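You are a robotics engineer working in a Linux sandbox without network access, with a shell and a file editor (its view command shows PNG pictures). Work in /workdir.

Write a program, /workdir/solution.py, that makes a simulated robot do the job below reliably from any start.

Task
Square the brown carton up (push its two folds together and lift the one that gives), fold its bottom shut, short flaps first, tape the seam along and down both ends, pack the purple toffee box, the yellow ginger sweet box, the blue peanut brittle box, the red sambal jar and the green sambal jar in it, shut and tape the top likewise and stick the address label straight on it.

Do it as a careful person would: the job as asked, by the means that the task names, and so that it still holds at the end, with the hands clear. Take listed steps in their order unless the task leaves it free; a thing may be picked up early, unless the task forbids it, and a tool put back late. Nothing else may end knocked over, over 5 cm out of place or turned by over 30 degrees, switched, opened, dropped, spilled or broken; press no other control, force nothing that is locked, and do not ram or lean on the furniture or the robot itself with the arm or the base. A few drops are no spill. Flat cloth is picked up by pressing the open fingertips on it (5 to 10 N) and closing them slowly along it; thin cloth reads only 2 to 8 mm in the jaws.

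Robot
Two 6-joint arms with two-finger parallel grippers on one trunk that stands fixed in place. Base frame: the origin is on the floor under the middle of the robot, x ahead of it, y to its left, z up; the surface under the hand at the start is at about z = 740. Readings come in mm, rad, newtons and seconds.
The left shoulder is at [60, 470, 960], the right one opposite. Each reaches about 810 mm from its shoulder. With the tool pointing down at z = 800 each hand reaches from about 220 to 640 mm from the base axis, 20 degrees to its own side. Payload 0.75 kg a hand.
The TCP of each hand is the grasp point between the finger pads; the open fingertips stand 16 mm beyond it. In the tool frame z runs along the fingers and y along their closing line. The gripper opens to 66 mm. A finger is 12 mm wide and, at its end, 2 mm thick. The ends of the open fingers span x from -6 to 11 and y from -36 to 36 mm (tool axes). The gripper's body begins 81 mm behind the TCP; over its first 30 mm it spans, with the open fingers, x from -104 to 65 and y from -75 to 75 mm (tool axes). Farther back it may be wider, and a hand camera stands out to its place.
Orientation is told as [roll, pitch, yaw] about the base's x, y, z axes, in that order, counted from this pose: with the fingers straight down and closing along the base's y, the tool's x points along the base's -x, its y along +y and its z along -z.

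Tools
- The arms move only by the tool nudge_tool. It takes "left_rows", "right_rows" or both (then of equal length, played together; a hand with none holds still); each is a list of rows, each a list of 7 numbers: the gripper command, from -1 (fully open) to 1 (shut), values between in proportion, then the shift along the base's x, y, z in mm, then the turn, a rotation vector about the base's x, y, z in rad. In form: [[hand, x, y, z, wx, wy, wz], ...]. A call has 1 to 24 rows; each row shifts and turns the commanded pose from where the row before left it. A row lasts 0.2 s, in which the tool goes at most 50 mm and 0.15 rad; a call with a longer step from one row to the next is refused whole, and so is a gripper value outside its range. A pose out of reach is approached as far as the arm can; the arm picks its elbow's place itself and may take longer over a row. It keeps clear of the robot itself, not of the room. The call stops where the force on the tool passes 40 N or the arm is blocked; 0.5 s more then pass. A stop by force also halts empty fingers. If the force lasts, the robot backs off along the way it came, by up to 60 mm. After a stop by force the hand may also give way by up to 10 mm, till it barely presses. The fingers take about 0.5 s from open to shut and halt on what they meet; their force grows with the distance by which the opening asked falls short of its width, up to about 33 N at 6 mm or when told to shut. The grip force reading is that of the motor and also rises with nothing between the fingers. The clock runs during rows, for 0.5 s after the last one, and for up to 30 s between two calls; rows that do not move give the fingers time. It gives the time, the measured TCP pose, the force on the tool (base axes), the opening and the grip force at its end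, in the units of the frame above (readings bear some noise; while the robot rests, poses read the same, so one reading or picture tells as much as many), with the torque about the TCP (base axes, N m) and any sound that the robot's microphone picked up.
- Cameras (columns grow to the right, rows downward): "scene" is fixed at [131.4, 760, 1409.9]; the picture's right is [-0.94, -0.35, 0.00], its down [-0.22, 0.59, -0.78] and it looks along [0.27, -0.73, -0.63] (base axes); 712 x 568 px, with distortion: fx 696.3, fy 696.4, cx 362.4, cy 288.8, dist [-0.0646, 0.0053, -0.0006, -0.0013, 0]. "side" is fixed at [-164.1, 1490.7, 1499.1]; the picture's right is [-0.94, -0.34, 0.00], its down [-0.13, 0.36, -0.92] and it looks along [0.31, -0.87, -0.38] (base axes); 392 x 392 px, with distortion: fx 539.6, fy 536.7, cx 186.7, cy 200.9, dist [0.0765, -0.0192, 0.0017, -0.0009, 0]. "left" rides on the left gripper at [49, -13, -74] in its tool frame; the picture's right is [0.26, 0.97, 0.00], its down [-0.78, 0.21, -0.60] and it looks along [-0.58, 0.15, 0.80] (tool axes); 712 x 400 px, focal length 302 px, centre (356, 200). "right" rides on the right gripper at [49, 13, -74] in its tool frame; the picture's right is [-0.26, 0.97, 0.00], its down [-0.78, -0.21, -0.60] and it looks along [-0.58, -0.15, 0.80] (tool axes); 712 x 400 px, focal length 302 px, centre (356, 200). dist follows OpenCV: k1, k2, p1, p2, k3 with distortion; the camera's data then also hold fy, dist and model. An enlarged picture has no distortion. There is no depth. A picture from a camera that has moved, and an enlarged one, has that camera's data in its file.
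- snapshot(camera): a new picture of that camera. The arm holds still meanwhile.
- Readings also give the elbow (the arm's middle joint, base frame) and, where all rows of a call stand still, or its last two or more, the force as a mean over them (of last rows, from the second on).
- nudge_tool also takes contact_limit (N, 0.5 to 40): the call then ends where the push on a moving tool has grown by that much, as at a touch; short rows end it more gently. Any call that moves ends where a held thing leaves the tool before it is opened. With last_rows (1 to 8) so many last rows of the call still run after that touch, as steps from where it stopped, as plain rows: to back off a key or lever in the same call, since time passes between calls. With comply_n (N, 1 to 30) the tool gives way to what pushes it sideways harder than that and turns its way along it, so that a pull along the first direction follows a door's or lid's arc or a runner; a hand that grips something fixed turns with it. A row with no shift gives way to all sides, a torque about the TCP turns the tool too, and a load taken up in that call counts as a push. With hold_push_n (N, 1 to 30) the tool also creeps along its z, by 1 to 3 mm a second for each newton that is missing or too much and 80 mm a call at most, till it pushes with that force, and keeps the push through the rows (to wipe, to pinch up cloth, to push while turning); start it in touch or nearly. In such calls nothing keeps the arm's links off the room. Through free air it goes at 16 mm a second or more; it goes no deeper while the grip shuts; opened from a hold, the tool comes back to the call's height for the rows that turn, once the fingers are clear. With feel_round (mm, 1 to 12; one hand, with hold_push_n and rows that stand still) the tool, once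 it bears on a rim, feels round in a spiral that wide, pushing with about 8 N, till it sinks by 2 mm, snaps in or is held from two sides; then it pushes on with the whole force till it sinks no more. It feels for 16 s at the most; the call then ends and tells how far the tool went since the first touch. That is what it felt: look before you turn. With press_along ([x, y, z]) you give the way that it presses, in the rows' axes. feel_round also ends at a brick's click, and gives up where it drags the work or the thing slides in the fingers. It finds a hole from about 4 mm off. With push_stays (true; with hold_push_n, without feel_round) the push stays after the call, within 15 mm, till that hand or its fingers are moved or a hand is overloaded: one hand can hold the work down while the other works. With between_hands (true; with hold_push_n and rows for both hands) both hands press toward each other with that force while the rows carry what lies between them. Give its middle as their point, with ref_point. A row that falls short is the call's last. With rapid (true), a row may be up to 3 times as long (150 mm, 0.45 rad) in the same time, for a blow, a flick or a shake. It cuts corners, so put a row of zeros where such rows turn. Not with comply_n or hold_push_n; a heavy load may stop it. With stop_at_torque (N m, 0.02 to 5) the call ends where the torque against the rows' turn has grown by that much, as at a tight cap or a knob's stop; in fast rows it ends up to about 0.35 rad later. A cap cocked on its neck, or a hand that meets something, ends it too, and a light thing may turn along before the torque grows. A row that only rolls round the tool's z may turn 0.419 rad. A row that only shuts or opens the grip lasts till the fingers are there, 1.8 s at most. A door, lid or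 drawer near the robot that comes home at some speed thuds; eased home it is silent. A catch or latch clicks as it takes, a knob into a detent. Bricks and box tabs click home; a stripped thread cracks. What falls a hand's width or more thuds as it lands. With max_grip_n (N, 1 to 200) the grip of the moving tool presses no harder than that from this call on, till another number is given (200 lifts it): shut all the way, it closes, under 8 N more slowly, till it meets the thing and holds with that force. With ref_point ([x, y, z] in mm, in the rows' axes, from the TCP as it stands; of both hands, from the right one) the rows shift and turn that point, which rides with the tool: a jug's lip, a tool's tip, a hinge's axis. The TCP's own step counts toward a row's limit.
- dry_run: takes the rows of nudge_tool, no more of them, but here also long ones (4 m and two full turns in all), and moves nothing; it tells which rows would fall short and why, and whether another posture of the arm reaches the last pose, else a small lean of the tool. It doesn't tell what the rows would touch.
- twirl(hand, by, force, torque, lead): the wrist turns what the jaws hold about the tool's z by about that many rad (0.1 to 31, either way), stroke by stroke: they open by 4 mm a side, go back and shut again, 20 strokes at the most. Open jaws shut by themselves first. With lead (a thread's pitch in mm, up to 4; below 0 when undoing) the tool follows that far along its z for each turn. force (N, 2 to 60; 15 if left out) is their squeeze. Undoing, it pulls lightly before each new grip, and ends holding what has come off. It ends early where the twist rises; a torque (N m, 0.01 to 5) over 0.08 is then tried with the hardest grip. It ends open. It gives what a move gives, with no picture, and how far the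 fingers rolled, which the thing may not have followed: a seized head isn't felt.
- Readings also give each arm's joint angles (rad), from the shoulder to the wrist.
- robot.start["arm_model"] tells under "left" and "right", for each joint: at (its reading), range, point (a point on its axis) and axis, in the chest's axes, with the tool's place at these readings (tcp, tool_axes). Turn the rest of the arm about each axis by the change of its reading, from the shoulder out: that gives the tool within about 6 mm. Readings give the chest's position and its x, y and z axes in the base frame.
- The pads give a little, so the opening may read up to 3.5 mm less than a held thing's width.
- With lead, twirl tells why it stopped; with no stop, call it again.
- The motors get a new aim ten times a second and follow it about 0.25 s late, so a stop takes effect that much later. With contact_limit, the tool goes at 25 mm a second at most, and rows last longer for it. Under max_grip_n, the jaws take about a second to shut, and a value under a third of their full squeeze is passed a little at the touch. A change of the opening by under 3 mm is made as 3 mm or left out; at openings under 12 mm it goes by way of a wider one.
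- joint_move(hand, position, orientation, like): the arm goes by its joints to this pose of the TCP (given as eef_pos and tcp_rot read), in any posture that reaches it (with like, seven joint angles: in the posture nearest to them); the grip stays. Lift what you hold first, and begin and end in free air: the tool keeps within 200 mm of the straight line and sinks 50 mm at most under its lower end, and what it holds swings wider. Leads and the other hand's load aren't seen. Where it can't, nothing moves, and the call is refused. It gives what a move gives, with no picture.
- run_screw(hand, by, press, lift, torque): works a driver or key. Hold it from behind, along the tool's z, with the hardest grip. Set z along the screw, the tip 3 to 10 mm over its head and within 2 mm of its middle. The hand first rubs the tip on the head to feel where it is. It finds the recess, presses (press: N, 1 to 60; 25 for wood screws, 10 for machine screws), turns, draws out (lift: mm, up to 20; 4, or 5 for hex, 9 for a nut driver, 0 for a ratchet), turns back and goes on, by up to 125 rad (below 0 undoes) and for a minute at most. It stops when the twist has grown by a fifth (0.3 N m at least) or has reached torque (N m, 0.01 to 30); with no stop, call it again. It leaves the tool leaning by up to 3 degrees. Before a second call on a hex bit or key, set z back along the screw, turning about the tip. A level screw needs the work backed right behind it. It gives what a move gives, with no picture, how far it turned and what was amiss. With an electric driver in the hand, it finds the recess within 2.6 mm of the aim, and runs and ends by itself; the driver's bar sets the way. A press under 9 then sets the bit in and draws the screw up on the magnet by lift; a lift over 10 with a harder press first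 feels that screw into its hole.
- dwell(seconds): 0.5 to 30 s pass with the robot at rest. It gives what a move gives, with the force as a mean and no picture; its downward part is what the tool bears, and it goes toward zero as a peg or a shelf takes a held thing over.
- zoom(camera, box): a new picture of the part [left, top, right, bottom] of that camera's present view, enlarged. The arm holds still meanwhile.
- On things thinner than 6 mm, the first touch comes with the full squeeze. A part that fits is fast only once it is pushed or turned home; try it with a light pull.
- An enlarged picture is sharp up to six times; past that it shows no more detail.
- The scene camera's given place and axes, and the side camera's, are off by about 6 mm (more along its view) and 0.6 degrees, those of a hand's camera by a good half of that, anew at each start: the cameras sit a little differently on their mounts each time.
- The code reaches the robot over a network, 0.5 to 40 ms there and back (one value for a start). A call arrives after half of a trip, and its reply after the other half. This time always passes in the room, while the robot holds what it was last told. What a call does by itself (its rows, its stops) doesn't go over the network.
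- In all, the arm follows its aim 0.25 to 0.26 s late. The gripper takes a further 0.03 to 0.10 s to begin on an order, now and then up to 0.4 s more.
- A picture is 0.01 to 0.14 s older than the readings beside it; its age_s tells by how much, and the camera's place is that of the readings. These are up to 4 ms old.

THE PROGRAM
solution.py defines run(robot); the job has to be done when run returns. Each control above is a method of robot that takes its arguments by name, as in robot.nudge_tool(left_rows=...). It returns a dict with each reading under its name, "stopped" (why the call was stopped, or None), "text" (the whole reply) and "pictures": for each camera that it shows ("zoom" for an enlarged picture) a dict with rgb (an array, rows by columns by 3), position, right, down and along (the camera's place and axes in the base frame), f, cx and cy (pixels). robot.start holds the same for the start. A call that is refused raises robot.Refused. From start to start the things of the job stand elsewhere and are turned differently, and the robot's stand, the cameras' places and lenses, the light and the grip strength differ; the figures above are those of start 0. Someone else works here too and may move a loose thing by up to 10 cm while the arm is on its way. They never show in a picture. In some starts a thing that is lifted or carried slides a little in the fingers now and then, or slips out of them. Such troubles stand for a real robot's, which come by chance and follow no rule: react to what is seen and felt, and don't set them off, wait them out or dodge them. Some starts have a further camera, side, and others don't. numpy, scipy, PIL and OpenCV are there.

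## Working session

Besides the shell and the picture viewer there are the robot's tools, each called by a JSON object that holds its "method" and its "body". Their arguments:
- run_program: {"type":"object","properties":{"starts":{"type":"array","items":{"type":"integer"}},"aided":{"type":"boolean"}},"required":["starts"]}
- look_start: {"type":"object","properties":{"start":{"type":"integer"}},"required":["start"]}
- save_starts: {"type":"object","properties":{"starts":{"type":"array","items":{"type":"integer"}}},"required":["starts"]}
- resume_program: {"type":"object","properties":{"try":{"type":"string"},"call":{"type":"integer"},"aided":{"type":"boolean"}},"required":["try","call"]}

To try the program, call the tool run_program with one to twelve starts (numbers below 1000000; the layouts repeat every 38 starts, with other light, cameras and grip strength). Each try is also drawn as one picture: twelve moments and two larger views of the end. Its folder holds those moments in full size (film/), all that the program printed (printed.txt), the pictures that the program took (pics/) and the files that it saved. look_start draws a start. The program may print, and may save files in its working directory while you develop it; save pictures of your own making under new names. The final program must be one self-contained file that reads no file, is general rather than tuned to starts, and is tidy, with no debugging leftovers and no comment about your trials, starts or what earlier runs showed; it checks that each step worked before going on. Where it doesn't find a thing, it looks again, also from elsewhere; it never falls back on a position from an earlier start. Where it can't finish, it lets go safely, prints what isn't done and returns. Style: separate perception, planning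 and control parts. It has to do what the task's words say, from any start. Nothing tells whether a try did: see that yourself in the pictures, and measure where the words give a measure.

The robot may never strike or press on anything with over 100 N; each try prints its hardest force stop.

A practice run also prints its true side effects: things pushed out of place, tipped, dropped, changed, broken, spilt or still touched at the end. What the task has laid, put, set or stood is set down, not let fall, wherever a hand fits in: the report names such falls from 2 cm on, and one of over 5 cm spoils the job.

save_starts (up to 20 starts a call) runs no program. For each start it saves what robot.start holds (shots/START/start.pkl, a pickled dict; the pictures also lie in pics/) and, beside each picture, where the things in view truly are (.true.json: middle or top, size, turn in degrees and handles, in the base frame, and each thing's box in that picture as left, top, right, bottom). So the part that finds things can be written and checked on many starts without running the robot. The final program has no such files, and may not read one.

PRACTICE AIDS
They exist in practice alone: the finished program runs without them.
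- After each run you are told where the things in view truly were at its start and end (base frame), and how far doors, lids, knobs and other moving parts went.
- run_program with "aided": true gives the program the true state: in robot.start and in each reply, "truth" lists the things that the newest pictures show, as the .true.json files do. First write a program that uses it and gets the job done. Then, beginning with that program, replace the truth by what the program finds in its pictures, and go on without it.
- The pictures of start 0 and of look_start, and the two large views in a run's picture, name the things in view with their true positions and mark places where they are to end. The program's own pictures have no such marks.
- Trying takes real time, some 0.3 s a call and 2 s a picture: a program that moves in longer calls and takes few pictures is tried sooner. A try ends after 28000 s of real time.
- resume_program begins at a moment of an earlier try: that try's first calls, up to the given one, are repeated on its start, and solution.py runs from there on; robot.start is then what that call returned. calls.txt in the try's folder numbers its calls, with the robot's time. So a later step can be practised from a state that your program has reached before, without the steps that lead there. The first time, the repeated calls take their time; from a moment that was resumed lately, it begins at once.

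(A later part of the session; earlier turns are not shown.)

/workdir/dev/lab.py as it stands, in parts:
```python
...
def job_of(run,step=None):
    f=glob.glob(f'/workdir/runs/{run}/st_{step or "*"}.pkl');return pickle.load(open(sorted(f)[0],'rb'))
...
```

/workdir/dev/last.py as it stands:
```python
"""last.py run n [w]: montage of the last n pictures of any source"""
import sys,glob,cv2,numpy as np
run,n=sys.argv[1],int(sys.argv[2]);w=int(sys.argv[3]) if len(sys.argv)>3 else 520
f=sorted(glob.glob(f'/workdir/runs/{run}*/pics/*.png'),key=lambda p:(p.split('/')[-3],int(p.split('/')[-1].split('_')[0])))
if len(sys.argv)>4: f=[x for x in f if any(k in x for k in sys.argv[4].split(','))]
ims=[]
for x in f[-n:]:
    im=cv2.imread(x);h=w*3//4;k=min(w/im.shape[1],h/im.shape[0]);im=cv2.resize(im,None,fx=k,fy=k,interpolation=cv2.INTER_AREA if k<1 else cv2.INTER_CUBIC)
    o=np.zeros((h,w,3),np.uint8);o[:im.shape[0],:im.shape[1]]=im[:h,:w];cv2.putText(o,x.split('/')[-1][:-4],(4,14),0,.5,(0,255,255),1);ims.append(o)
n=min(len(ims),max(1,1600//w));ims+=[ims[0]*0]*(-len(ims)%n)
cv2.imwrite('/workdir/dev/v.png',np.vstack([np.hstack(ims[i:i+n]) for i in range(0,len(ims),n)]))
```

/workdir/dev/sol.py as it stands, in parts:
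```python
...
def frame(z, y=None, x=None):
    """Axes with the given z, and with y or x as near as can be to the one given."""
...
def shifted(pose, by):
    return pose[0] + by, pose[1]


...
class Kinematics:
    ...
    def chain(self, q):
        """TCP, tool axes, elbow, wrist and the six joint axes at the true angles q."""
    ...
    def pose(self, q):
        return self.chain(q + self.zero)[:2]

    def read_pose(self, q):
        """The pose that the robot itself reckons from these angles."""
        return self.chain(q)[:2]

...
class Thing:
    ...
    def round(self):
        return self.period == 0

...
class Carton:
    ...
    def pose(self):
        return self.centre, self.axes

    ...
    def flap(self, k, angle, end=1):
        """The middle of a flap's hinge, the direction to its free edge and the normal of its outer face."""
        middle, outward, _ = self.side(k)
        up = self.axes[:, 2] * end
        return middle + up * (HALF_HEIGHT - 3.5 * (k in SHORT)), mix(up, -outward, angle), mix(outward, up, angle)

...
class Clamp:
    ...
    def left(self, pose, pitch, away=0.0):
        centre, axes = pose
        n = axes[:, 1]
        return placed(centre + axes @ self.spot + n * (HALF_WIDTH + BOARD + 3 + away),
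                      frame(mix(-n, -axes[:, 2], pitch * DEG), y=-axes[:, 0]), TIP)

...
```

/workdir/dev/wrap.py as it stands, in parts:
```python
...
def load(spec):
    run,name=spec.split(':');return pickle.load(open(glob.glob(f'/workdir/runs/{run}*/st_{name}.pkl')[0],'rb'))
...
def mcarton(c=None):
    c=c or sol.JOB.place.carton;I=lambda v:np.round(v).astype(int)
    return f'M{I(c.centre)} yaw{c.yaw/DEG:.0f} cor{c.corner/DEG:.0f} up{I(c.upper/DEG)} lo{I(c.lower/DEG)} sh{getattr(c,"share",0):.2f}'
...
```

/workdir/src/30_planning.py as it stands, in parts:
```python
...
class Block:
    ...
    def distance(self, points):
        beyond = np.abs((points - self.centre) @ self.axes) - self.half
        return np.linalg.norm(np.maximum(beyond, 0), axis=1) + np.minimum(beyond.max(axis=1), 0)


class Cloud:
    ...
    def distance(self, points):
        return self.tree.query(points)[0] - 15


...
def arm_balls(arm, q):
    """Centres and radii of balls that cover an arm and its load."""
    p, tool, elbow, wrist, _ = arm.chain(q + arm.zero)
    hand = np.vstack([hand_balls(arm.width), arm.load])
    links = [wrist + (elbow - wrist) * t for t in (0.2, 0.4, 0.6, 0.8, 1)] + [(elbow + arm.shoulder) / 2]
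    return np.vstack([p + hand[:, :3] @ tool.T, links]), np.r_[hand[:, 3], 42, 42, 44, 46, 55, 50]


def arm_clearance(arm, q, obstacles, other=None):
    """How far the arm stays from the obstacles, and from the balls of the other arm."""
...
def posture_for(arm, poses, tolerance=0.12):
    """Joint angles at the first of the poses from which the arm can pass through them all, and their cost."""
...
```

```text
start 46: the program ran to its end; ended at 172 s after 140 calls; force stops 1, the hardest at 40 N; side effects: paket back is still touched; paket left is still touched; picture: runs/106_start46/film.png
truly, at the start (base frame, mm): brown carton middle [365.0, 85.0, 742.0], turned -90.0 degrees; purple toffee box middle [285.0, 479.0, 756.0], turned -48.0 degrees; brown carton inside top [320.0, 85.0, 828.0], turned -90.0 degrees; yellow ginger sweet box middle [498.0, 409.0, 755.0], turned 23.0 degrees; blue peanut brittle box middle [307.0, 348.0, 757.0], turned -36.0 degrees; red sambal jar middle [404.0, 423.0, 770.0], turned -14.0 degrees; green sambal jar middle [346.0, 254.0, 770.0], turned 117.0 degrees; address label middle [585.0, -250.0, 815.0], turned -90.0 degrees; brown carton back bottom flap middle [271.0, -85.0, 752.0], turned to 0.0 degrees (shut 90.0, open 0.0); brown carton front bottom flap middle [271.0, 85.0, 742.0], turned to 0.0 degrees (shut 90.0, open 0.0); brown carton left bottom flap middle [275.0, 120.0, 749.0], turned to 0.0 degrees (shut 90.0, open 0.0); brown carton back wall middle [365.0, -85.0, 752.0], turned to 178.0 degrees (shut 90.0, open 0.0); brown carton right bottom flap middle [275.0, -120.0, 745.0], turned to -0.0 degrees (shut 90.0, open 0.0); brown carton left wall middle [365.0, 120.0, 749.0], turned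 to 2.0 degrees (shut 90.0, open 0.0); brown carton right wall middle [365.0, -120.0, 745.0], turned to 2.0 degrees (shut 90.0, open 0.0); brown carton back top flap middle [459.0, -85.0, 752.0], turned to 0.0 degrees (shut 90.0, open 0.0)
truly, at the end (base frame, mm): brown carton middle [405.0, 5.0, 745.0], turned -92.0 degrees; purple toffee box middle [285.0, 479.0, 756.0], turned -48.0 degrees; brown carton inside top [360.0, 5.0, 832.0], turned -92.0 degrees; yellow ginger sweet box middle [498.0, 409.0, 755.0], turned 23.0 degrees; blue peanut brittle box middle [272.0, 342.0, 757.0], turned -90.0 degrees; red sambal jar middle [404.0, 423.0, 770.0], turned -14.0 degrees; green sambal jar middle [407.0, 522.0, 770.0], turned 96.0 degrees; address label middle [585.0, -250.0, 815.0], turned -90.0 degrees; brown carton left wall middle [409.0, 113.0, 834.0], turned to 81.8 degrees (shut 90.0, open 0.0); brown carton right wall middle [400.0, -130.0, 828.0], turned to 81.8 degrees (shut 90.0, open 0.0); brown carton back wall middle [405.0, -23.0, 916.0], turned to 98.2 degrees (shut 90.0, open 0.0); brown carton left top flap middle [499.0, 110.0, 833.0], turned to 0.0 degrees (shut 90.0, open 0.0); brown carton left bottom flap middle [319.0, 116.0, 834.0], turned to 0.0 degrees (shut 90.0, open 0.0); brown carton right top flap middle [490.0, -133.0, 827.0], turned to 0.0 degrees (shut 90.0, open 0.0); brown carton right bottom flap middle [311.0, -127.0, 828.0], turned to 0.0 degrees (shut 90.0, open 0.0); brown carton back top flap middle [498.0, -26.0, 916.0], turned to 0.0 degrees (shut 90.0, open 0.0)
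truly, parts that move: brown carton back bottom flap turns from 90 (shut) to 0 (open) degrees: 0 at the start, 0 to 0 on the way, 0 at the end; brown carton front bottom flap turns from 90 (shut) to 0 (open) degrees: 0 at the start, 0 to 0 on the way, 0 at the end; brown carton left bottom flap turns from 90 (shut) to 0 (open) degrees: 0 at the start, 0 to 0 on the way, 0 at the end; brown carton back wall turns from 90 (shut) to 0 (open) degrees: 178 at the start, 97 to 178 on the way, 98.2 at the end; brown carton right bottom flap turns from 90 (shut) to 0 (open) degrees: -0 at the start, -0 to -0 on the way, 0 at the end; brown carton left wall turns from 90 (shut) to 0 (open) degrees: 2 at the start, 2 to 83 on the way, 81.8 at the end; brown carton right wall turns from 90 (shut) to 0 (open) degrees: 2 at the start, 2 to 83 on the way, 81.8 at the end; brown carton back top flap turns from 90 (shut) to 0 (open) degrees: 0 at the start, 0 to 0 on the way, 0 at the end

start 62: the program ran to its end; ended at 212 s after 167 calls; force stops 0; side effects: none; picture: runs/106_start62/film.png
truly, at the start (base frame, mm): brown carton middle [362.0, 60.0, 742.0], turned -76.0 degrees; purple toffee box middle [312.0, 363.0, 756.0], turned 84.0 degrees; brown carton inside top [319.0, 49.0, 828.0], turned -76.0 degrees; yellow ginger sweet box middle [486.0, 273.0, 755.0], turned 117.0 degrees; blue peanut brittle box middle [585.0, 96.0, 757.0], turned 8.0 degrees; red sambal jar middle [386.0, 434.0, 770.0], turned 170.0 degrees; green sambal jar middle [502.0, 397.0, 770.0], turned -180.0 degrees; address label middle [650.0, -203.0, 815.0], turned -101.0 degrees; red tape gun middle [496.0, -403.0, 769.0], turned -9.0 degrees; brown carton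 left top flap middle [441.0, 116.0, 749.0], turned to 0.0 degrees (shut 90.0, open 0.0); brown carton left wall middle [354.0, 94.0, 749.0], turned to 2.0 degrees (shut 90.0, open 0.0); brown carton front top flap middle [454.0, 82.0, 742.0], turned to 0.0 degrees (shut 90.0, open 0.0); brown carton left bottom flap middle [267.0, 72.0, 749.0], turned to 0.0 degrees (shut 90.0, open 0.0); brown carton front bottom flap middle [271.0, 37.0, 742.0], turned to 0.0 degrees (shut 90.0, open 0.0)
truly, at the end (base frame, mm): purple toffee box middle [278.0, 355.0, 756.0], turned 90.0 degrees; brown carton inside top [348.0, -28.0, 828.0], turned -88.0 degrees; yellow ginger sweet box middle [487.0, 502.0, 755.0], turned 90.0 degrees; blue peanut brittle box middle [370.0, 546.0, 757.0], turned -90.0 degrees; red sambal jar middle [386.0, 434.0, 770.0], turned 170.0 degrees; green sambal jar middle [502.0, 397.0, 770.0], turned -180.0 degrees; address label middle [650.0, -203.0, 815.0], turned -101.0 degrees; red tape gun middle [496.0, -403.0, 769.0], turned -9.0 degrees; brown carton right bottom flap middle [306.0, -149.0, 829.0], turned to 0.0 degrees (shut 90.0, open 0.0); brown carton right wall middle [396.0, -147.0, 829.0], turned to 91.1 degrees (shut 90.0, open 0.0); brown carton left wall middle [389.0, 97.0, 829.0], turned to 91.1 degrees (shut 90.0, open 0.0); brown carton left top flap middle [479.0, 99.0, 829.0], turned to -0.0 degrees (shut 90.0, open 0.0); brown carton right top flap middle [486.0, -144.0, 829.0], turned to 0.0 degrees (shut 90.0, open 0.0); brown carton left bottom flap middle [299.0, 94.0, 829.0], turned to -0.0 degrees (shut 90.0, open 0.0); brown carton back bottom flap middle [298.0, -26.0, 915.0], turned to 0.0 degrees (shut 90.0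, open 0.0); brown carton back wall middle [392.0, -23.0, 915.0], turned to 88.9 degrees (shut 90.0, open 0.0)
truly, parts that move: brown carton left top flap turns from 90 (shut) to 0 (open) degrees: 0 at the start, 0 to 0 on the way, -0 at the end; brown carton left wall turns from 90 (shut) to 0 (open) degrees: 2 at the start, 2 to 135 on the way, 91.1 at the end; brown carton front top flap turns from 90 (shut) to 0 (open) degrees: 0 at the start, 0 to 0.1 on the way, 0.1 at the end; brown carton left bottom flap turns from 90 (shut) to 0 (open) degrees: 0 at the start, 0 to 0 on the way, -0 at the end; brown carton front bottom flap turns from 90 (shut) to 0 (open) degrees: 0 at the start, 0 to 0 on the way, 0 at the end; brown carton back top flap turns from 90 (shut) to 0 (open) degrees: 0 at the start, 0 to 0 on the way, 0 at the end; brown carton back wall turns from 90 (shut) to 0 (open) degrees: 178 at the start, 45 to 178 on the way, 88.9 at the end; brown carton right bottom flap turns from 90 (shut) to 0 (open) degrees: -0 at the start, -0 to -0 on the way, 0 at the end

start 41: the program ran to its end; ended at 219 s after 162 calls; force stops 1, the hardest at 40 N; side effects: paket back is still touched; paket left is still touched; picture: runs/106_start41/film.png
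truly, at the start (base frame, mm): brown carton middle [414.0, -7.0, 742.0], turned -85.0 degrees; purple toffee box middle [335.0, 192.0, 756.0], turned -92.0 degrees; brown carton inside top [370.0, -11.0, 828.0], turned -85.0 degrees; yellow ginger sweet box middle [447.0, 317.0, 755.0], turned -151.0 degrees; blue peanut brittle box middle [524.0, 213.0, 757.0], turned 12.0 degrees; red sambal jar middle [260.0, 163.0, 770.0], turned -19.0 degrees; green sambal jar middle [258.0, 315.0, 770.0], turned 127.0 degrees; address label middle [623.0, -304.0, 815.0], turned -113.0 degrees; brown carton front bottom flap middle [321.0, -16.0, 742.0], turned to 0.0 degrees (shut 90.0, open 0.0); brown carton left bottom flap middle [321.0, 20.0, 749.0], turned to 0.0 degrees (shut 90.0, open 0.0); brown carton left wall middle [411.0, 28.0, 749.0], turned to 2.0 degrees (shut 90.0, open 0.0); brown carton back bottom flap middle [337.0, -185.0, 752.0], turned to 0.0 degrees (shut 90.0, open 0.0); brown carton back wall middle [430.0, -176.0, 752.0], turned to 178.0 degrees (shut 90.0, open 0.0); brown carton left top flap middle [500.0, 37.0, 749.0], turned to 0.0 degrees (shut 90.0, open 0.0); brown carton front top flap middle [507.0, 2.0, 742.0], turned to 0.0 degrees (shut 90.0, open 0.0); brown carton right bottom flap middle [344.0, -219.0, 745.0], turned to -0.0 degrees (shut 90.0, open 0.0)
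truly, at the end (base frame, mm): brown carton middle [404.0, 96.0, 753.0], turned -91.0 degrees; purple toffee box middle [358.0, 494.0, 756.0], turned 1.0 degrees; brown carton inside top [360.0, 99.0, 840.0], turned -91.0 degrees; yellow ginger sweet box middle [510.0, 346.0, 755.0], turned -89.0 degrees; blue peanut brittle box middle [406.0, 389.0, 757.0], turned 0.0 degrees; red sambal jar middle [283.0, 403.0, 770.0], turned 94.0 degrees; green sambal jar middle [258.0, 315.0, 770.0], turned 127.0 degrees; address label middle [623.0, -304.0, 815.0], turned -113.0 degrees; brown carton right wall middle [400.0, -95.0, 806.0], turned to 33.8 degrees (shut 90.0, open 0.0); brown carton left wall middle [405.0, 147.0, 803.0], turned to 33.8 degrees (shut 90.0, open 0.0); brown carton back wall middle [401.0, -43.0, 855.0], turned to 146.2 degrees (shut 90.0, open 0.0); brown carton left bottom flap middle [315.0, 149.0, 803.0], turned to 0.0 degrees (shut 90.0, open 0.0); brown carton right bottom flap middle [310.0, -93.0, 806.0], turned to -0.0 degrees (shut 90.0, open 0.0); brown carton right top flap middle [489.0, -97.0, 805.0], turned to 0.0 degrees (shut 90.0, open 0.0); brown carton left top flap middle [495.0, 145.0, 803.0], turned to 0.0 degrees (shut 90.0, open 0.0); brown carton back bottom flap middle [307.0, -41.0, 855.0], turned to 0.0 degrees (shut 90.0, open 0.0)
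truly, parts that move: brown carton front bottom flap turns from 90 (shut) to 0 (open) degrees: 0 at the start, 0 to 0 on the way, 0 at the end; brown carton left bottom flap turns from 90 (shut) to 0 (open) degrees: 0 at the start, 0 to 0 on the way, 0 at the end; brown carton left wall turns from 90 (shut) to 0 (open) degrees: 2 at the start, 2 to 34.5 on the way, 33.8 at the end; brown carton back bottom flap turns from 90 (shut) to 0 (open) degrees: 0 at the start, 0 to 0 on the way, 0 at the end; brown carton back wall turns from 90 (shut) to 0 (open) degrees: 178 at the start, 145.5 to 178 on the way, 146.2 at the end; brown carton left top flap turns from 90 (shut) to 0 (open) degrees: 0 at the start, 0 to 0 on the way, 0 at the end; brown carton front top flap turns from 90 (shut) to 0 (open) degrees: 0 at the start, 0 to 0 on the way, 0 at the end; brown carton right bottom flap turns from 90 (shut) to 0 (open) degrees: -0 at the start, -0 to -0 on the way, -0 at the end

start 43: the program ran to its end; ended at 196 s after 157 calls; force stops 0; side effects: none; picture: runs/106_start43/film.png
truly, at the start (base frame, mm): brown carton middle [384.0, 76.0, 742.0], turned -90.0 degrees; purple toffee box middle [337.0, 301.0, 756.0], turned -96.0 degrees; brown carton inside top [339.0, 76.0, 828.0], turned -90.0 degrees; yellow ginger sweet box middle [416.0, 471.0, 755.0], turned 91.0 degrees; blue peanut brittle box middle [462.0, 274.0, 757.0], turned 102.0 degrees; red sambal jar middle [565.0, 380.0, 770.0], turned -54.0 degrees; green sambal jar middle [255.0, 310.0, 770.0], turned -14.0 degrees; address label middle [699.0, -217.0, 815.0], turned -97.0 degrees; brown carton front bottom flap middle [290.0, 76.0, 742.0], turned to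 0.0 degrees (shut 90.0, open 0.0); brown carton left bottom flap middle [294.0, 111.0, 749.0], turned to 0.0 degrees (shut 90.0, open 0.0); brown carton back bottom flap middle [290.0, -94.0, 752.0], turned to 0.0 degrees (shut 90.0, open 0.0); brown carton left wall middle [384.0, 111.0, 749.0], turned to 2.0 degrees (shut 90.0, open 0.0); brown carton back wall middle [384.0, -94.0, 752.0], turned to 178.0 degrees (shut 90.0, open 0.0); brown carton front top flap middle [478.0, 76.0, 742.0], turned to 0.0 degrees (shut 90.0, open 0.0); brown carton left top flap middle [474.0, 111.0, 749.0], turned to 0.0 degrees (shut 90.0, open 0.0); brown carton back top flap middle [478.0, -94.0, 752.0], turned to 0.0 degrees (shut 90.0, open 0.0)
truly, at the end (base frame, mm): purple toffee box middle [307.0, 430.0, 756.0], turned -89.0 degrees; brown carton inside top [329.0, -39.0, 828.0], turned -87.0 degrees; yellow ginger sweet box middle [416.0, 471.0, 755.0], turned 91.0 degrees; blue peanut brittle box middle [530.0, 485.0, 757.0], turned 89.0 degrees; red sambal jar middle [565.0, 380.0, 770.0], turned -54.0 degrees; green sambal jar middle [254.0, 309.0, 770.0], turned -14.0 degrees; address label middle [699.0, -217.0, 815.0], turned -97.0 degrees; red tape gun middle [379.0, -372.0, 769.0], turned 2.0 degrees; brown carton right wall middle [379.0, -158.0, 829.0], turned to 90.2 degrees (shut 90.0, open 0.0); brown carton right bottom flap middle [289.0, -162.0, 829.0], turned to 0.0 degrees (shut 90.0, open 0.0); brown carton right top flap middle [469.0, -153.0, 829.0], turned to 0.0 degrees (shut 90.0, open 0.0); brown carton left wall middle [367.0, 86.0, 829.0], turned to 90.2 degrees (shut 90.0, open 0.0); brown carton left top flap middle [457.0, 90.0, 829.0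], turned to 0.0 degrees (shut 90.0, open 0.0); brown carton left bottom flap middle [277.0, 81.0, 829.0], turned to 0.0 degrees (shut 90.0, open 0.0); brown carton back wall middle [373.0, -36.0, 915.0], turned to 89.8 degrees (shut 90.0, open 0.0); brown carton back bottom flap middle [279.0, -40.0, 915.0], turned to 0.0 degrees (shut 90.0, open 0.0)
truly, parts that move: brown carton front bottom flap turns from 90 (shut) to 0 (open) degrees: 0 at the start, 0 to 0 on the way, 0 at the end; brown carton left bottom flap turns from 90 (shut) to 0 (open) degrees: 0 at the start, 0 to 0 on the way, 0 at the end; brown carton back bottom flap turns from 90 (shut) to 0 (open) degrees: 0 at the start, 0 to 0 on the way, 0 at the end; brown carton left wall turns from 90 (shut) to 0 (open) degrees: 2 at the start, 2 to 135 on the way, 90.2 at the end; brown carton back wall turns from 90 (shut) to 0 (open) degrees: 178 at the start, 45 to 178 on the way, 89.8 at the end; brown carton front top flap turns from 90 (shut) to 0 (open) degrees: 0 at the start, 0 to 0 on the way, 0 at the end; brown carton left top flap turns from 90 (shut) to 0 (open) degrees: 0 at the start, 0 to 0 on the way, 0 at the end; brown carton back top flap turns from 90 (shut) to 0 (open) degrees: 0 at the start, 0 to 0 on the way, 0 at the end

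start 45: the program ran to its end; ended at 185 s after 134 calls; force stops 0; side effects: green sambal jar was let fall 5 cm into its place; picture: runs/106_start45/film.png
truly, at the start (base frame, mm): brown carton middle [372.0, -102.0, 742.0], turned -96.0 degrees; purple toffee box middle [584.0, 219.0, 756.0], turned -150.0 degrees; brown carton inside top [327.0, -98.0, 828.0], turned -96.0 degrees; yellow ginger sweet box middle [484.0, 56.0, 755.0], turned 103.0 degrees; blue peanut brittle box middle [361.0, 319.0, 757.0], turned 117.0 degrees; red sambal jar middle [389.0, 163.0, 770.0], turned 9.0 degrees; green sambal jar middle [299.0, 138.0, 770.0], turned 164.0 degrees; address label middle [726.0, -375.0, 815.0], turned -120.0 degrees; brown carton back wall middle [354.0, -271.0, 752.0], turned to 178.0 degrees (shut 90.0, open 0.0); brown carton back top flap middle [447.0, -281.0, 752.0], turned to 0.0 degrees (shut 90.0, open 0.0); brown carton right wall middle [350.0, -307.0, 745.0], turned to 2.0 degrees (shut 90.0, open 0.0); brown carton front top flap middle [465.0, -112.0, 742.0], turned to 0.0 degrees (shut 90.0, open 0.0); brown carton right top flap middle [440.0, -316.0, 745.0], turned to -0.0 degrees (shut 90.0, open 0.0); brown carton left wall middle [375.0, -68.0, 749.0], turned to 2.0 degrees (shut 90.0, open 0.0); brown carton left top flap middle [465.0, -77.0, 749.0], turned to 0.0 degrees (shut 90.0, open 0.0); brown carton back bottom flap middle [261.0, -262.0, 752.0], turned to 0.0 degrees (shut 90.0, open 0.0)
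truly, at the end (base frame, mm): purple toffee box middle [520.0, 352.0, 756.0], turned -90.0 degrees; brown carton inside top [327.0, -98.0, 828.0], turned -96.0 degrees; yellow ginger sweet box middle [484.0, 56.0, 755.0], turned 103.0 degrees; blue peanut brittle box middle [367.0, 398.0, 757.0], turned 0.0 degrees; red sambal jar middle [474.0, 472.0, 770.0], turned 121.0 degrees; green sambal jar middle [266.0, 86.0, 765.0], turned 148.0 degrees; address label middle [726.0, -375.0, 815.0], turned -120.0 degrees; brown carton right wall middle [350.0, -307.0, 745.0], turned to 2.0 degrees (shut 90.0, open 0.0); brown carton back wall middle [354.0, -271.0, 752.0], turned to 178.0 degrees (shut 90.0, open 0.0); brown carton right top flap middle [440.0, -316.0, 745.0], turned to -0.0 degrees (shut 90.0, open 0.0); brown carton right bottom flap middle [261.0, -297.0, 745.0], turned to -0.0 degrees (shut 90.0, open 0.0); brown carton back top flap middle [447.0, -281.0, 752.0], turned to 0.0 degrees (shut 90.0, open 0.0); brown carton back bottom flap middle [261.0, -262.0, 752.0], turned to 0.0 degrees (shut 90.0, open 0.0); red tape gun middle [474.0, -555.0, 769.0], turned -20.0 degrees
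truly, parts that move: brown carton back wall turns from 90 (shut) to 0 (open) degrees: 178 at the start, 178 to 178 on the way, 178 at the end; brown carton back top flap turns from 90 (shut) to 0 (open) degrees: 0 at the start, 0 to 0 on the way, 0 at the end; brown carton right wall turns from 90 (shut) to 0 (open) degrees: 2 at the start, 2 to 2 on the way, 2 at the end; brown carton front top flap turns from 90 (shut) to 0 (open) degrees: 0 at the start, 0 to 0 on the way, 0 at the end; brown carton right top flap turns from 90 (shut) to 0 (open) degrees: -0 at the start, -0 to -0 on the way, -0 at the end; brown carton left wall turns from 90 (shut) to 0 (open) degrees: 2 at the start, 2 to 2 on the way, 2 at the end; brown carton left top flap turns from 90 (shut) to 0 (open) degrees: 0 at the start, 0 to 0 on the way, 0 at the end; brown carton back bottom flap turns from 90 (shut) to 0 (open) degrees: 0 at the start, 0 to 0 on the way, 0 at the end

start 49: the program ran to its end; ended at 225 s after 152 calls; force stops 0; side effects: none; picture: runs/106_start49/film.png
truly, at the start (base frame, mm): brown carton middle [439.0, -112.0, 742.0], turned -110.0 degrees; purple toffee box middle [433.0, 137.0, 756.0], turned -166.0 degrees; brown carton inside top [397.0, -97.0, 828.0], turned -110.0 degrees; yellow ginger sweet box middle [469.0, 228.0, 755.0], turned 12.0 degrees; blue peanut brittle box middle [418.0, 384.0, 757.0], turned -144.0 degrees; red sambal jar middle [593.0, 96.0, 770.0], turned 87.0 degrees; green sambal jar middle [339.0, 273.0, 770.0], turned -178.0 degrees; address label middle [660.0, -364.0, 815.0], turned -123.0 degrees; brown carton front bottom flap middle [351.0, -80.0, 742.0], turned to 0.0 degrees (shut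 90.0, open 0.0); brown carton left bottom flap middle [367.0, -48.0, 749.0], turned to 0.0 degrees (shut 90.0, open 0.0); brown carton back bottom flap middle [292.0, -239.0, 752.0], turned to 0.0 degrees (shut 90.0, open 0.0); brown carton left wall middle [451.0, -80.0, 749.0], turned to 2.0 degrees (shut 90.0, open 0.0); brown carton right bottom flap middle [283.0, -273.0, 745.0], turned to -0.0 degrees (shut 90.0, open 0.0); brown carton back wall middle [379.0, -272.0, 752.0], turned to 178.0 degrees (shut 90.0, open 0.0); brown carton right wall middle [367.0, -305.0, 745.0], turned to 2.0 degrees (shut 90.0, open 0.0); brown carton left top flap middle [535.0, -111.0, 749.0], turned to 0.0 degrees (shut 90.0, open 0.0)
truly, at the end (base frame, mm): brown carton middle [439.0, -112.0, 742.0], turned -110.0 degrees; purple toffee box middle [542.0, 482.0, 756.0], turned 1.0 degrees; brown carton inside top [397.0, -97.0, 828.0], turned -110.0 degrees; yellow ginger sweet box middle [528.0, 345.0, 755.0], turned 91.0 degrees; blue peanut brittle box middle [420.0, 405.0, 757.0], turned -180.0 degrees; red sambal jar middle [642.0, -22.0, 765.0], turned 5.0 degrees; green sambal jar middle [303.0, 404.0, 770.0], turned 115.0 degrees; address label middle [660.0, -364.0, 815.0], turned -123.0 degrees; carton leaflet middle [790.0, -7.0, 873.0], turned -94.0 degrees; brown carton left top flap middle [535.0, -111.0, 749.0], turned to 0.0 degrees (shut 90.0, open 0.0); brown carton left wall middle [451.0, -80.0, 749.0], turned to 2.0 degrees (shut 90.0, open 0.0); brown carton front top flap middle [527.0, -145.0, 742.0], turned to 0.0 degrees (shut 90.0, open 0.0); brown carton left bottom flap middle [367.0, -48.0, 749.0], turned to 0.0 degrees (shut 90.0, open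 0.0); brown carton front bottom flap middle [351.0, -80.0, 742.0], turned to 0.0 degrees (shut 90.0, open 0.0); brown carton right wall middle [367.0, -305.0, 745.0], turned to 2.0 degrees (shut 90.0, open 0.0); brown carton back wall middle [379.0, -272.0, 752.0], turned to 178.0 degrees (shut 90.0, open 0.0)
truly, parts that move: brown carton front bottom flap turns from 90 (shut) to 0 (open) degrees: 0 at the start, 0 to 0 on the way, 0 at the end; brown carton left bottom flap turns from 90 (shut) to 0 (open) degrees: 0 at the start, 0 to 0 on the way, 0 at the end; brown carton back bottom flap turns from 90 (shut) to 0 (open) degrees: 0 at the start, 0 to 0 on the way, 0 at the end; brown carton left wall turns from 90 (shut) to 0 (open) degrees: 2 at the start, 2 to 2 on the way, 2 at the end; brown carton right bottom flap turns from 90 (shut) to 0 (open) degrees: -0 at the start, -0 to -0 on the way, -0 at the end; brown carton back wall turns from 90 (shut) to 0 (open) degrees: 178 at the start, 178 to 178 on the way, 178 at the end; brown carton right wall turns from 90 (shut) to 0 (open) degrees: 2 at the start, 2 to 2 on the way, 2 at the end; brown carton left top flap turns from 90 (shut) to 0 (open) degrees: 0 at the start, 0 to 0 on the way, 0 at the end
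```

```bash
cd /workdir; for r in runs/106_*; do echo "$r: $(grep -E '^(FAIL|  SLIP|  \[)' $r/log.txt | cut -c1-210 | sed 's/  */ /g')"; done; grep -E "^[la] " runs/106_start41/log.txt runs/106_start46/log.txt -h | sed 's/  */ /g'; grep -E "^[la] " runs/093_start3/log.txt | sed 's/  */ /g'
```

```text
runs/106_start38: FAIL Trouble('no way for the hand to get there') @ stand_up:1838 > best_way:895
runs/106_start41:  [159] stopped in row 5 (left hand): the force on the tool passed its limit at 40 N (the readings are from after the stop); the commanded pose is now the measured one 
FAIL Touch('an arm could not go on: stopped in row 5 (left hand): the force on the tool passed its limit at 40 N (the readings are from after the stop); the commande @ square_up:1754 > bend_over:1803 > follow:1
runs/106_start43: FAIL Trouble('no way for the hand to get there') @ stand_up:1838 > best_way:895
runs/106_start45:  [102] stopped in row 6 (left hand): the held thing left the tool; the commanded pose is now the measured one 
 SLIP green sambal jar [303.4 134.9 917.1] [266.0, 86.0, 765.0] 148.0 89 True
FAIL Trouble('the green sambal jar was lost') @ clear_room:1718 > set_aside:1709 > after_slip:1691 > find_again:1635
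runs/106_start46:  [137] stopped in row 4 (left hand): the force on the tool passed its limit at 40 N (the readings are from after the stop); the commanded pose is now the measured one 
FAIL Touch('an arm could not go on: stopped in row 4 (left hand): the force on the tool passed its limit at 40 N (the readings are from after the stop); the commande @ square_up:1754 > bend_over:1803 > follow:1
runs/106_start47:  [118] left hand out of reach, approached as far as the arm can: row 1 (row 1: the arm would meet the robot's body; short by 8.0 mm and 0.017 rad)
 [121] left hand out of reach, approached as far as the arm can: row 1 (row 1: the arm would meet the robot's body; short by 8.0 mm and 0.017 rad)
 [124] left hand out of reach, approached as far as the arm can: row 1 (row 1: the arm would meet the robot's body; short by 8.0 mm and 0.017 rad)
 [127] left hand out of reach, approached as far as the arm can: row 1 (row 1: the arm would meet the robot's body; short by 8.0 mm and 0.017 rad)
FAIL Touch('an arm could not go on: it is at the end of its reach') @ square_up:1750 > place_blank:1740 > press:1396 > follow:1365 > play:1334 > play:1334 > play:1334 > play:1328
runs/106_start49:  [112] stopped in row 6 (left hand): the held thing left the tool; the commanded pose is now the measured one 
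 SLIP red sambal jar [596.4 85.4 901.3] [604.0, 60.0, 778.0] 86.0 38 True
FAIL Trouble('the red sambal jar could not be picked up') @ clear_room:1718 > set_aside:1705 > carry:1672 > pick:1667
runs/106_start51:  [173] stopped in row 4 (left hand): the force on the tool passed its limit at 40 N (the readings are from after the stop); the commanded pose is now the measured one 
FAIL Touch('an arm could not go on: stopped in row 4 (left hand): the force on the tool passed its limit at 40 N (the readings are from after the stop); the commande @ square_up:1754 > bend_over:1803 > follow:1
runs/106_start57:  [163] stopped in row 5 (left hand): the force on the tool passed its limit at 41 N (the readings are from after the stop); the commanded pose is now the measured one 
FAIL Touch('an arm could not go on: stopped in row 5 (left hand): the force on the tool passed its limit at 41 N (the readings are from after the stop); the commande @ square_up:1754 > bend_over:1803 > follow:1
runs/106_start58:  [151] stopped in row 5 (left hand): the force on the tool passed its limit at 45 N (the readings are from after the stop); the commanded pose is now the measured one 
FAIL Touch('an arm could not go on: stopped in row 5 (left hand): the force on the tool passed its limit at 45 N (the readings are from after the stop); the commande @ square_up:1754 > bend_over:1803 > follow:1
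runs/106_start62: FAIL Trouble('no way for the hand to get there') @ stand_up:1838 > best_way:895
runs/106_start74:  [126] stopped in row 1 (left hand): the force on the tool passed its limit at 82 N (the readings are from after the stop); the commanded pose is now the measured one 
FAIL Touch('an arm could not go on: stopped in row 1 (left hand): the force on the tool passed its limit at 82 N (the readings are from after the stop); the commande @ clear_room:1718 > set_aside:1705 > carry:1
l 0 R [ 394 -185 741] [ 0.3 -2.2 -0.6] [-2 -6 6] L [399 225 737] [-3 4 9] th2 t2 [397 108 746] -90.0
l 0 R [ 394 -184 742] [ 0.4 -3.7 -1.1] [ -2 -14 8] L [399 225 737] [-4 9 5] th2 t2 [397 108 746] -90.0
l 0 R [ 394 -183 742] [ 0.2 -4.7 -1.2] [ -5 -20 7] L [398 225 737] [-3 18 8] th2 t2 [397 108 746] -90.0
l 10 R [ 393 -183 746] [ 1.2 -4.5 4.4] [ 4 -17 -2] L [399 225 737] [-2 20 9] th3 t2 [396 108 746] -90.0
l 22 R [ 393 -182 762] [ 1. -5.4 0.5] [ 3 -16 0] L [399 225 737] [-1 19 9] th9 t2 [397 108 746] -90.0
l 40 R [ 395 -178 783] [-0.5 -9.3 -1.8] [ 2 -13 0] L [399 225 737] [-2 11 3] th16 t2 [397 108 746] -90.0
l 60 R [ 393 -172 803] [ 1.5 -15.2 -2.6] [ 1 -10 0] L [399 225 737] [-2 10 5] th23 t2 [396 108 746] -90.0
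l 78 R [ 393 -163 823] [ 1.6 -24.1 -4.4] [ 0 -7 0] L [399 225 737] [-1 7 5] th31 t2 [396 108 746] -91.0
l 0 R [ 390 -181 743] [ 2.4 -3.6 -0.5] [ 0 -4 4] L [398 227 739] [-2 3 9] th2 t2 [396 110 746] -91.0
l 0 R [ 390 -180 743] [ 2.9 -5. -0.3] [ -2 -13 4] L [397 227 739] [-2 10 8] th2 t2 [396 110 746] -91.0
l 0 R [ 390 -179 742] [ 2.9 -6.1 -0. ] [ -3 -21 5] L [398 227 739] [-2 20 10] th2 t2 [396 110 746] -91.0
l 10 R [ 390 -178 749] [ 3. -6.4 3.2] [ 3 -16 -2] L [398 227 739] [-2 21 8] th4 t2 [396 110 746] -91.0
l 22 R [ 394 -177 763] [-0.9 -7.8 1. ] [ 2 -18 -1] L [398 227 739] [-3 19 5] th9 t2 [397 111 746] -90.0
l 40 R [ 395 -173 785] [ -1.9 -11.8 -2.8] [ 2 -15 1] L [397 228 739] [ 1 13 3] th16 t2 [397 111 746] -90.0
l 60 R [ 391 -167 804] [ 1.7 -17.4 -2. ] [ 0 -9 0] L [397 228 739] [-1 11 6] th23 t2 [396 111 746] -91.0
l 78 R [ 389 -158 824] [ 3.5 -26.5 -3.5] [-2 -8 0] L [398 228 739] [-1 11 4] th30 t2 [395 111 746] -91.0
a 43 R [ 392 -162 860] [ 0.9 -1.9 -1.6] [-2 -6 1] L [395 197 738] [-2 10 2] th46 t2 [395 81 746] -90.0
a 56 R [ 392 -160 883] [ 0.7 -1.8 0.1] [ 0 -6 4] L [395 172 739] [-2 8 1] th58 t2 [395 56 746] -90.0
a 68 R [ 392 -155 896] [ 1.5 -0.3 3.8] [-2 -6 5] L [398 152 740] [-2 11 2] th67 t2 [396 37 746] -91.0
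a 80 R [ 395 -146 906] [-1.7 -0.4 3.6] [-2 -7 11] L [406 135 739] [-2 16 7] th77 t2 [402 19 747] -92.0
l 0 R [ 402 -186 743] [-1.4 -1.1 -0.7] [ 0 -5 4] L [393 225 737] [-4 2 10] th2 t2 [394 109 746] -88.0
l 0 R [ 402 -185 743] [-1.1 -2.4 -0.9] [ -2 -13 6] L [393 225 738] [-6 12 9] th2 t2 [394 109 746] -88.0
l 0 R [ 401 -183 743] [-0.4 -3.8 -0.6] [ -1 -22 10] L [396 225 737] [ 0 19 1] th2 t2 [396 108 746] -88.0
l 10 R [ 398 -183 743] [ 2.7 -4.4 8.6] [ 3 -18 -1] L [396 225 737] [-2 18 4] th2 t2 [395 108 746] -89.0
l 22 R [ 396 -182 761] [ 4.1 -4.8 3.6] [ 3 -16 0] L [395 225 737] [-2 17 3] th8 t2 [394 109 746] -89.0
l 40 R [ 398 -179 781] [ 2.3 -7.8 1. ] [ 2 -10 1] L [395 225 737] [-1 14 6] th15 t2 [395 109 746] -89.0
l 60 R [ 397 -174 801] [ 3.4 -13. 0.9] [ 1 -6 -1] L [395 225 737] [-1 10 6] th22 t2 [395 109 746] -89.0
l 78 R [ 394 -168 820] [ 6.1 -18.9 0.2] [ 0 -3 -1] L [395 225 737] [-1 4 7] th27 t1 [394 109 747] -89.0
a 43 R [ 401 -168 854] [0.9 1.2 2.4] [ 0 -7 2] L [398 201 737] [-3 12 3] th43 t2 [397 84 746] -89.0
a 56 R [ 404 -167 879] [-2. 3. 3.2] [ 0 -6 4] L [398 173 737] [-2 12 4] th56 t2 [399 57 746] -88.0
a 68 R [ 403 -157 902] [-1.3 -0.9 -4. ] [-2 -6 5] L [392 139 738] [-1 8 1] th73 t2 [396 23 747] -87.0
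a 80 R [ 399 -147 911] [ 2.8 -1.7 -2.7] [-2 -4 3] L [388 112 738] [-2 3 -2] th86 t3 [393 -4 747] -87.0
a 90 R [ 401 -129 914] [ 0.2 -0.4 -2.8] [-2 -3 6] L [395 107 738] [-2 4 0] th94 t3 [398 -8 747] -88.0
a 96 R [ 400 -115 911] [-1.7 0.1 -1.1] [ 0 0 13] L [397 280 842] [ 1 0 -1] th96 t0 [398 -8 742] -88.0
a 112 R [399 -70 901] [-1.1 0.4 -2.6] [-3 3 14] L [397 281 841] [ 2 -1 -2] th112 t0 [398 -8 742] -88.0
a 124 R [398 -42 876] [-1.2 4.2 5.8] [-3 -2 3] L [397 281 842] [ 1 0 -1] th130 t0 [400 -26 742] -88.0
a 134 R [402 -27 866] [-4.9 6.3 -3.1] [-5 -6 7] L [396 281 842] [ 1 0 -2] th135 t0 [401 -23 742] -89.0
a 134 R [401 -26 865] [ 0.7 -1. -2.5] [-1 -2 13] L [396 281 842] [ 1 -1 -2] th135 t0 [402 -23 742] -89.0
```

```bash
cd /workdir/dev; cat > t12.py <<'E'
from lab import *
sol.DEV=sys.modules['wrap']
for s in (38,43,62):
    j=job_of(f'106_start{s}','fail')[0];c=j.place.carton;left=j.left;print(mcarton(c))
    u,v=c.axes[:,0],-c.axes[:,2];hinge,onward,normal=c.flap(3,0.0)
    for ang,off in ((37,35),(45,35),(30,35),(37,15),(50,35),(45,55)):
        axes=frame(mix(v,u,ang*DEG),x=-u);g=hinge+onward*64+normal*BOARD/2-u*off,axes;b=shifted(g,-axes[:,2]*60)
        q,cost=posture_for(left,[b,g]);left.width=50
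        print(' ',ang,off,round(cost,2),None if q is None else (q/DEG,round(arm_clearance(left,q,STAND)),round(arm_clearance(left,q,STAND[:1]))))
j=job_of('106_start47','fail')[0];a=j.left;print(a.sent/DEG,a.now[0],a.now[1][:,2],a.read_pose(a.sent)[0]);p,r=arm_balls(a,a.sent-a.zero)
for o in STAND: d=o.distance(p)-r;print(d.argmin(),d.min(),p[d.argmin()])
print(a.chain(a.sent)[2:4])
j=job_of('106_start74','fail')[0];a=j.left;print(a.q/DEG,a.now[0],a.now[1],a.width)
R=pickle.load(open('/workdir/runs/106_start74/rec.pkl','rb'))
for r in [r for r in R if r[0]=='left'][-9:]: print(a.pose(r[1])[0],a.pose(r[2])[0],r[2]/DEG,r[3])
E
python3 t12.py; cd ..; tail -n 3 runs/106_start74/log.txt | cut -c1-400 | grep -o "@.*"; python3 dev/last.py 106_start74 3 520
```

```text
M[377 -41 829] yaw-87 cor91 up[0 0 0 0] lo[0 0 0 0] sh0.99
  37 35 0.01 (array([  93.3,   31.3,  123.2, -119.5,   76.8,   66.6]), -2, -2)
  45 35 0.01 (array([  89.4,   28.9,  129.6, -132. ,   75.2,   72.8]), 2, 2)
  30 35 0.01 (array([  95.7,   33.9,  116.7, -110.1,   79.1,   61.2]), -2, -2)
  37 15 0.01 (array([  93. ,   33.1,  118.6, -119.2,   75.3,   64.2]), -2, -2)
  50 35 0.01 (array([  86.2,   27.7,  132.9, -140.6,   74.7,   76.5]), 9, 9)
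  45 55 0.01 (array([  89.5,   27.4,  133.9, -132.4,   77.1,   74.9]), 2, 2)
M[368 -31 829] yaw-87 cor92 up[0 0 0 0] lo[0 0 0 0] sh0.98
  37 35 0.01 (array([  94. ,   30.2,  125.5, -116.3,   76.8,   70.4]), -3, -3)
  45 35 0.01 (array([  90.1,   27.9,  132. , -128.6,   75.3,   76.4]), -2, -2)
  30 35 0.01 (array([  96.3,   32.7,  119. , -106.9,   79. ,   65. ]), -3, -3)
  37 15 0.01 (array([  93.6,   31.9,  121. , -116.1,   75.3,   68. ]), -3, -3)
  50 35 0.01 (array([  86.9,   26.7,  135.3, -137.2,   75. ,   79.9]), 3, 3)
  45 55 0.01 (array([  90.3,   26.5,  136.2, -128.9,   77.2,   78.5]), -2, -2)
M[391 -22 829] yaw-88 cor92 up[0 0 0 0] lo[0 0 0 0] sh0.99
  37 35 0.01 (array([  90.4,   28.8,  129.6, -124.6,   75.6,   73.3]), 4, 4)
  45 35 0.01 (array([  85.7,   26.7,  135.4, -137.9,   74.7,   79.1]), 15, 15)
  30 35 0.01 (array([  93.3,   31. ,  123.5, -114.5,   77.3,   68. ]), -1, -1)
  37 15 0.01 (array([  90.3,   30.4,  125.2, -124.2,   74.1,   71. ]), 4, 4)
  50 35 0.01 (array([  82. ,   25.8,  138.3, -147. ,   74.7,   82.5]), 23, 23)
  45 55 0.01 (array([  85.5,   25.4,  139.6, -138.5,   76.8,   81.2]), 14, 14)
[71.2 47.7 71.  -3.3 53.4 15.1] [250.1 -38.8 765.6] [ 0.1 -0.1 -1. ] [246.7 -50.5 776. ]
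11 45.938146482089294 [190.8 -69.2 870.2]
25 173.34986152400185 [ 144.4  221.8 1117.7]
(array([ 144.4,  221.8, 1117.7]), array([229.1, -27.3, 973.6]))
[ 39.1  66.8  40.6   0.2  35.6 -86.9] [609.3  24.3 777.2] [[ 0.6  0.6  0.5]
 [ 0.8 -0.5 -0.4]
 [-0.   0.6 -0.8]] 66.0
[606.2  21.5 876.3] [603.3  24.3 843.7] [ 39.9  62.   36.1  -1.8  48.  -83.4] [ 4.8 -4.9 -0.8]
[619.4  19.  841.7] [613.6  19.7 824.3] [ 39.2  66.1  32.3   0.3  45.7 -87.2] [-4.7  4.   1.1]
[618.4  19.8 836.5] [613.3  18.6 822.4] [ 39.2  67.   30.8   0.7  46.7 -87.4] [-4.2  3.2  1. ]
[616.   22.6 827.2] [612.2  21.4 812.5] [ 39.1  67.2  32.    0.7  45.9 -87.5] [ 2.6 -2.8  5.2]
[613.   25.2 790.2] [616.9  16.9 812.1] [ 39.   64.4  40.1   1.   35.  -88.5] [-4.6  2.9 18.3]
[606.3  30.6 765.3] [617.6  17.4 812.8] [ 39.1  64.3  40.3   0.2  34.8 -87.2] [-6.   4.7 25.2]
[606.3  30.6 765.3] [613.3  21.  790.8] [ 39.1  65.9  40.5   0.2  34.9 -87.2] [-3.9  3.  16.8]
[606.3  30.6 765.3] [609.3  23.8 778.8] [ 39.1  66.8  40.3   0.4  36.  -87.1] [-3.6  3.5  0.3]
[609.3  23.8 778.8] [609.3  24.3 777.2] [ 39.1  66.8  40.6   0.2  35.6 -86.9] [-1.7  0.   3.6]
@ clear_room:1718 > set_aside:1705 > carry:1672 > pick:1663 > set_fingers:1411 > play:1328
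```

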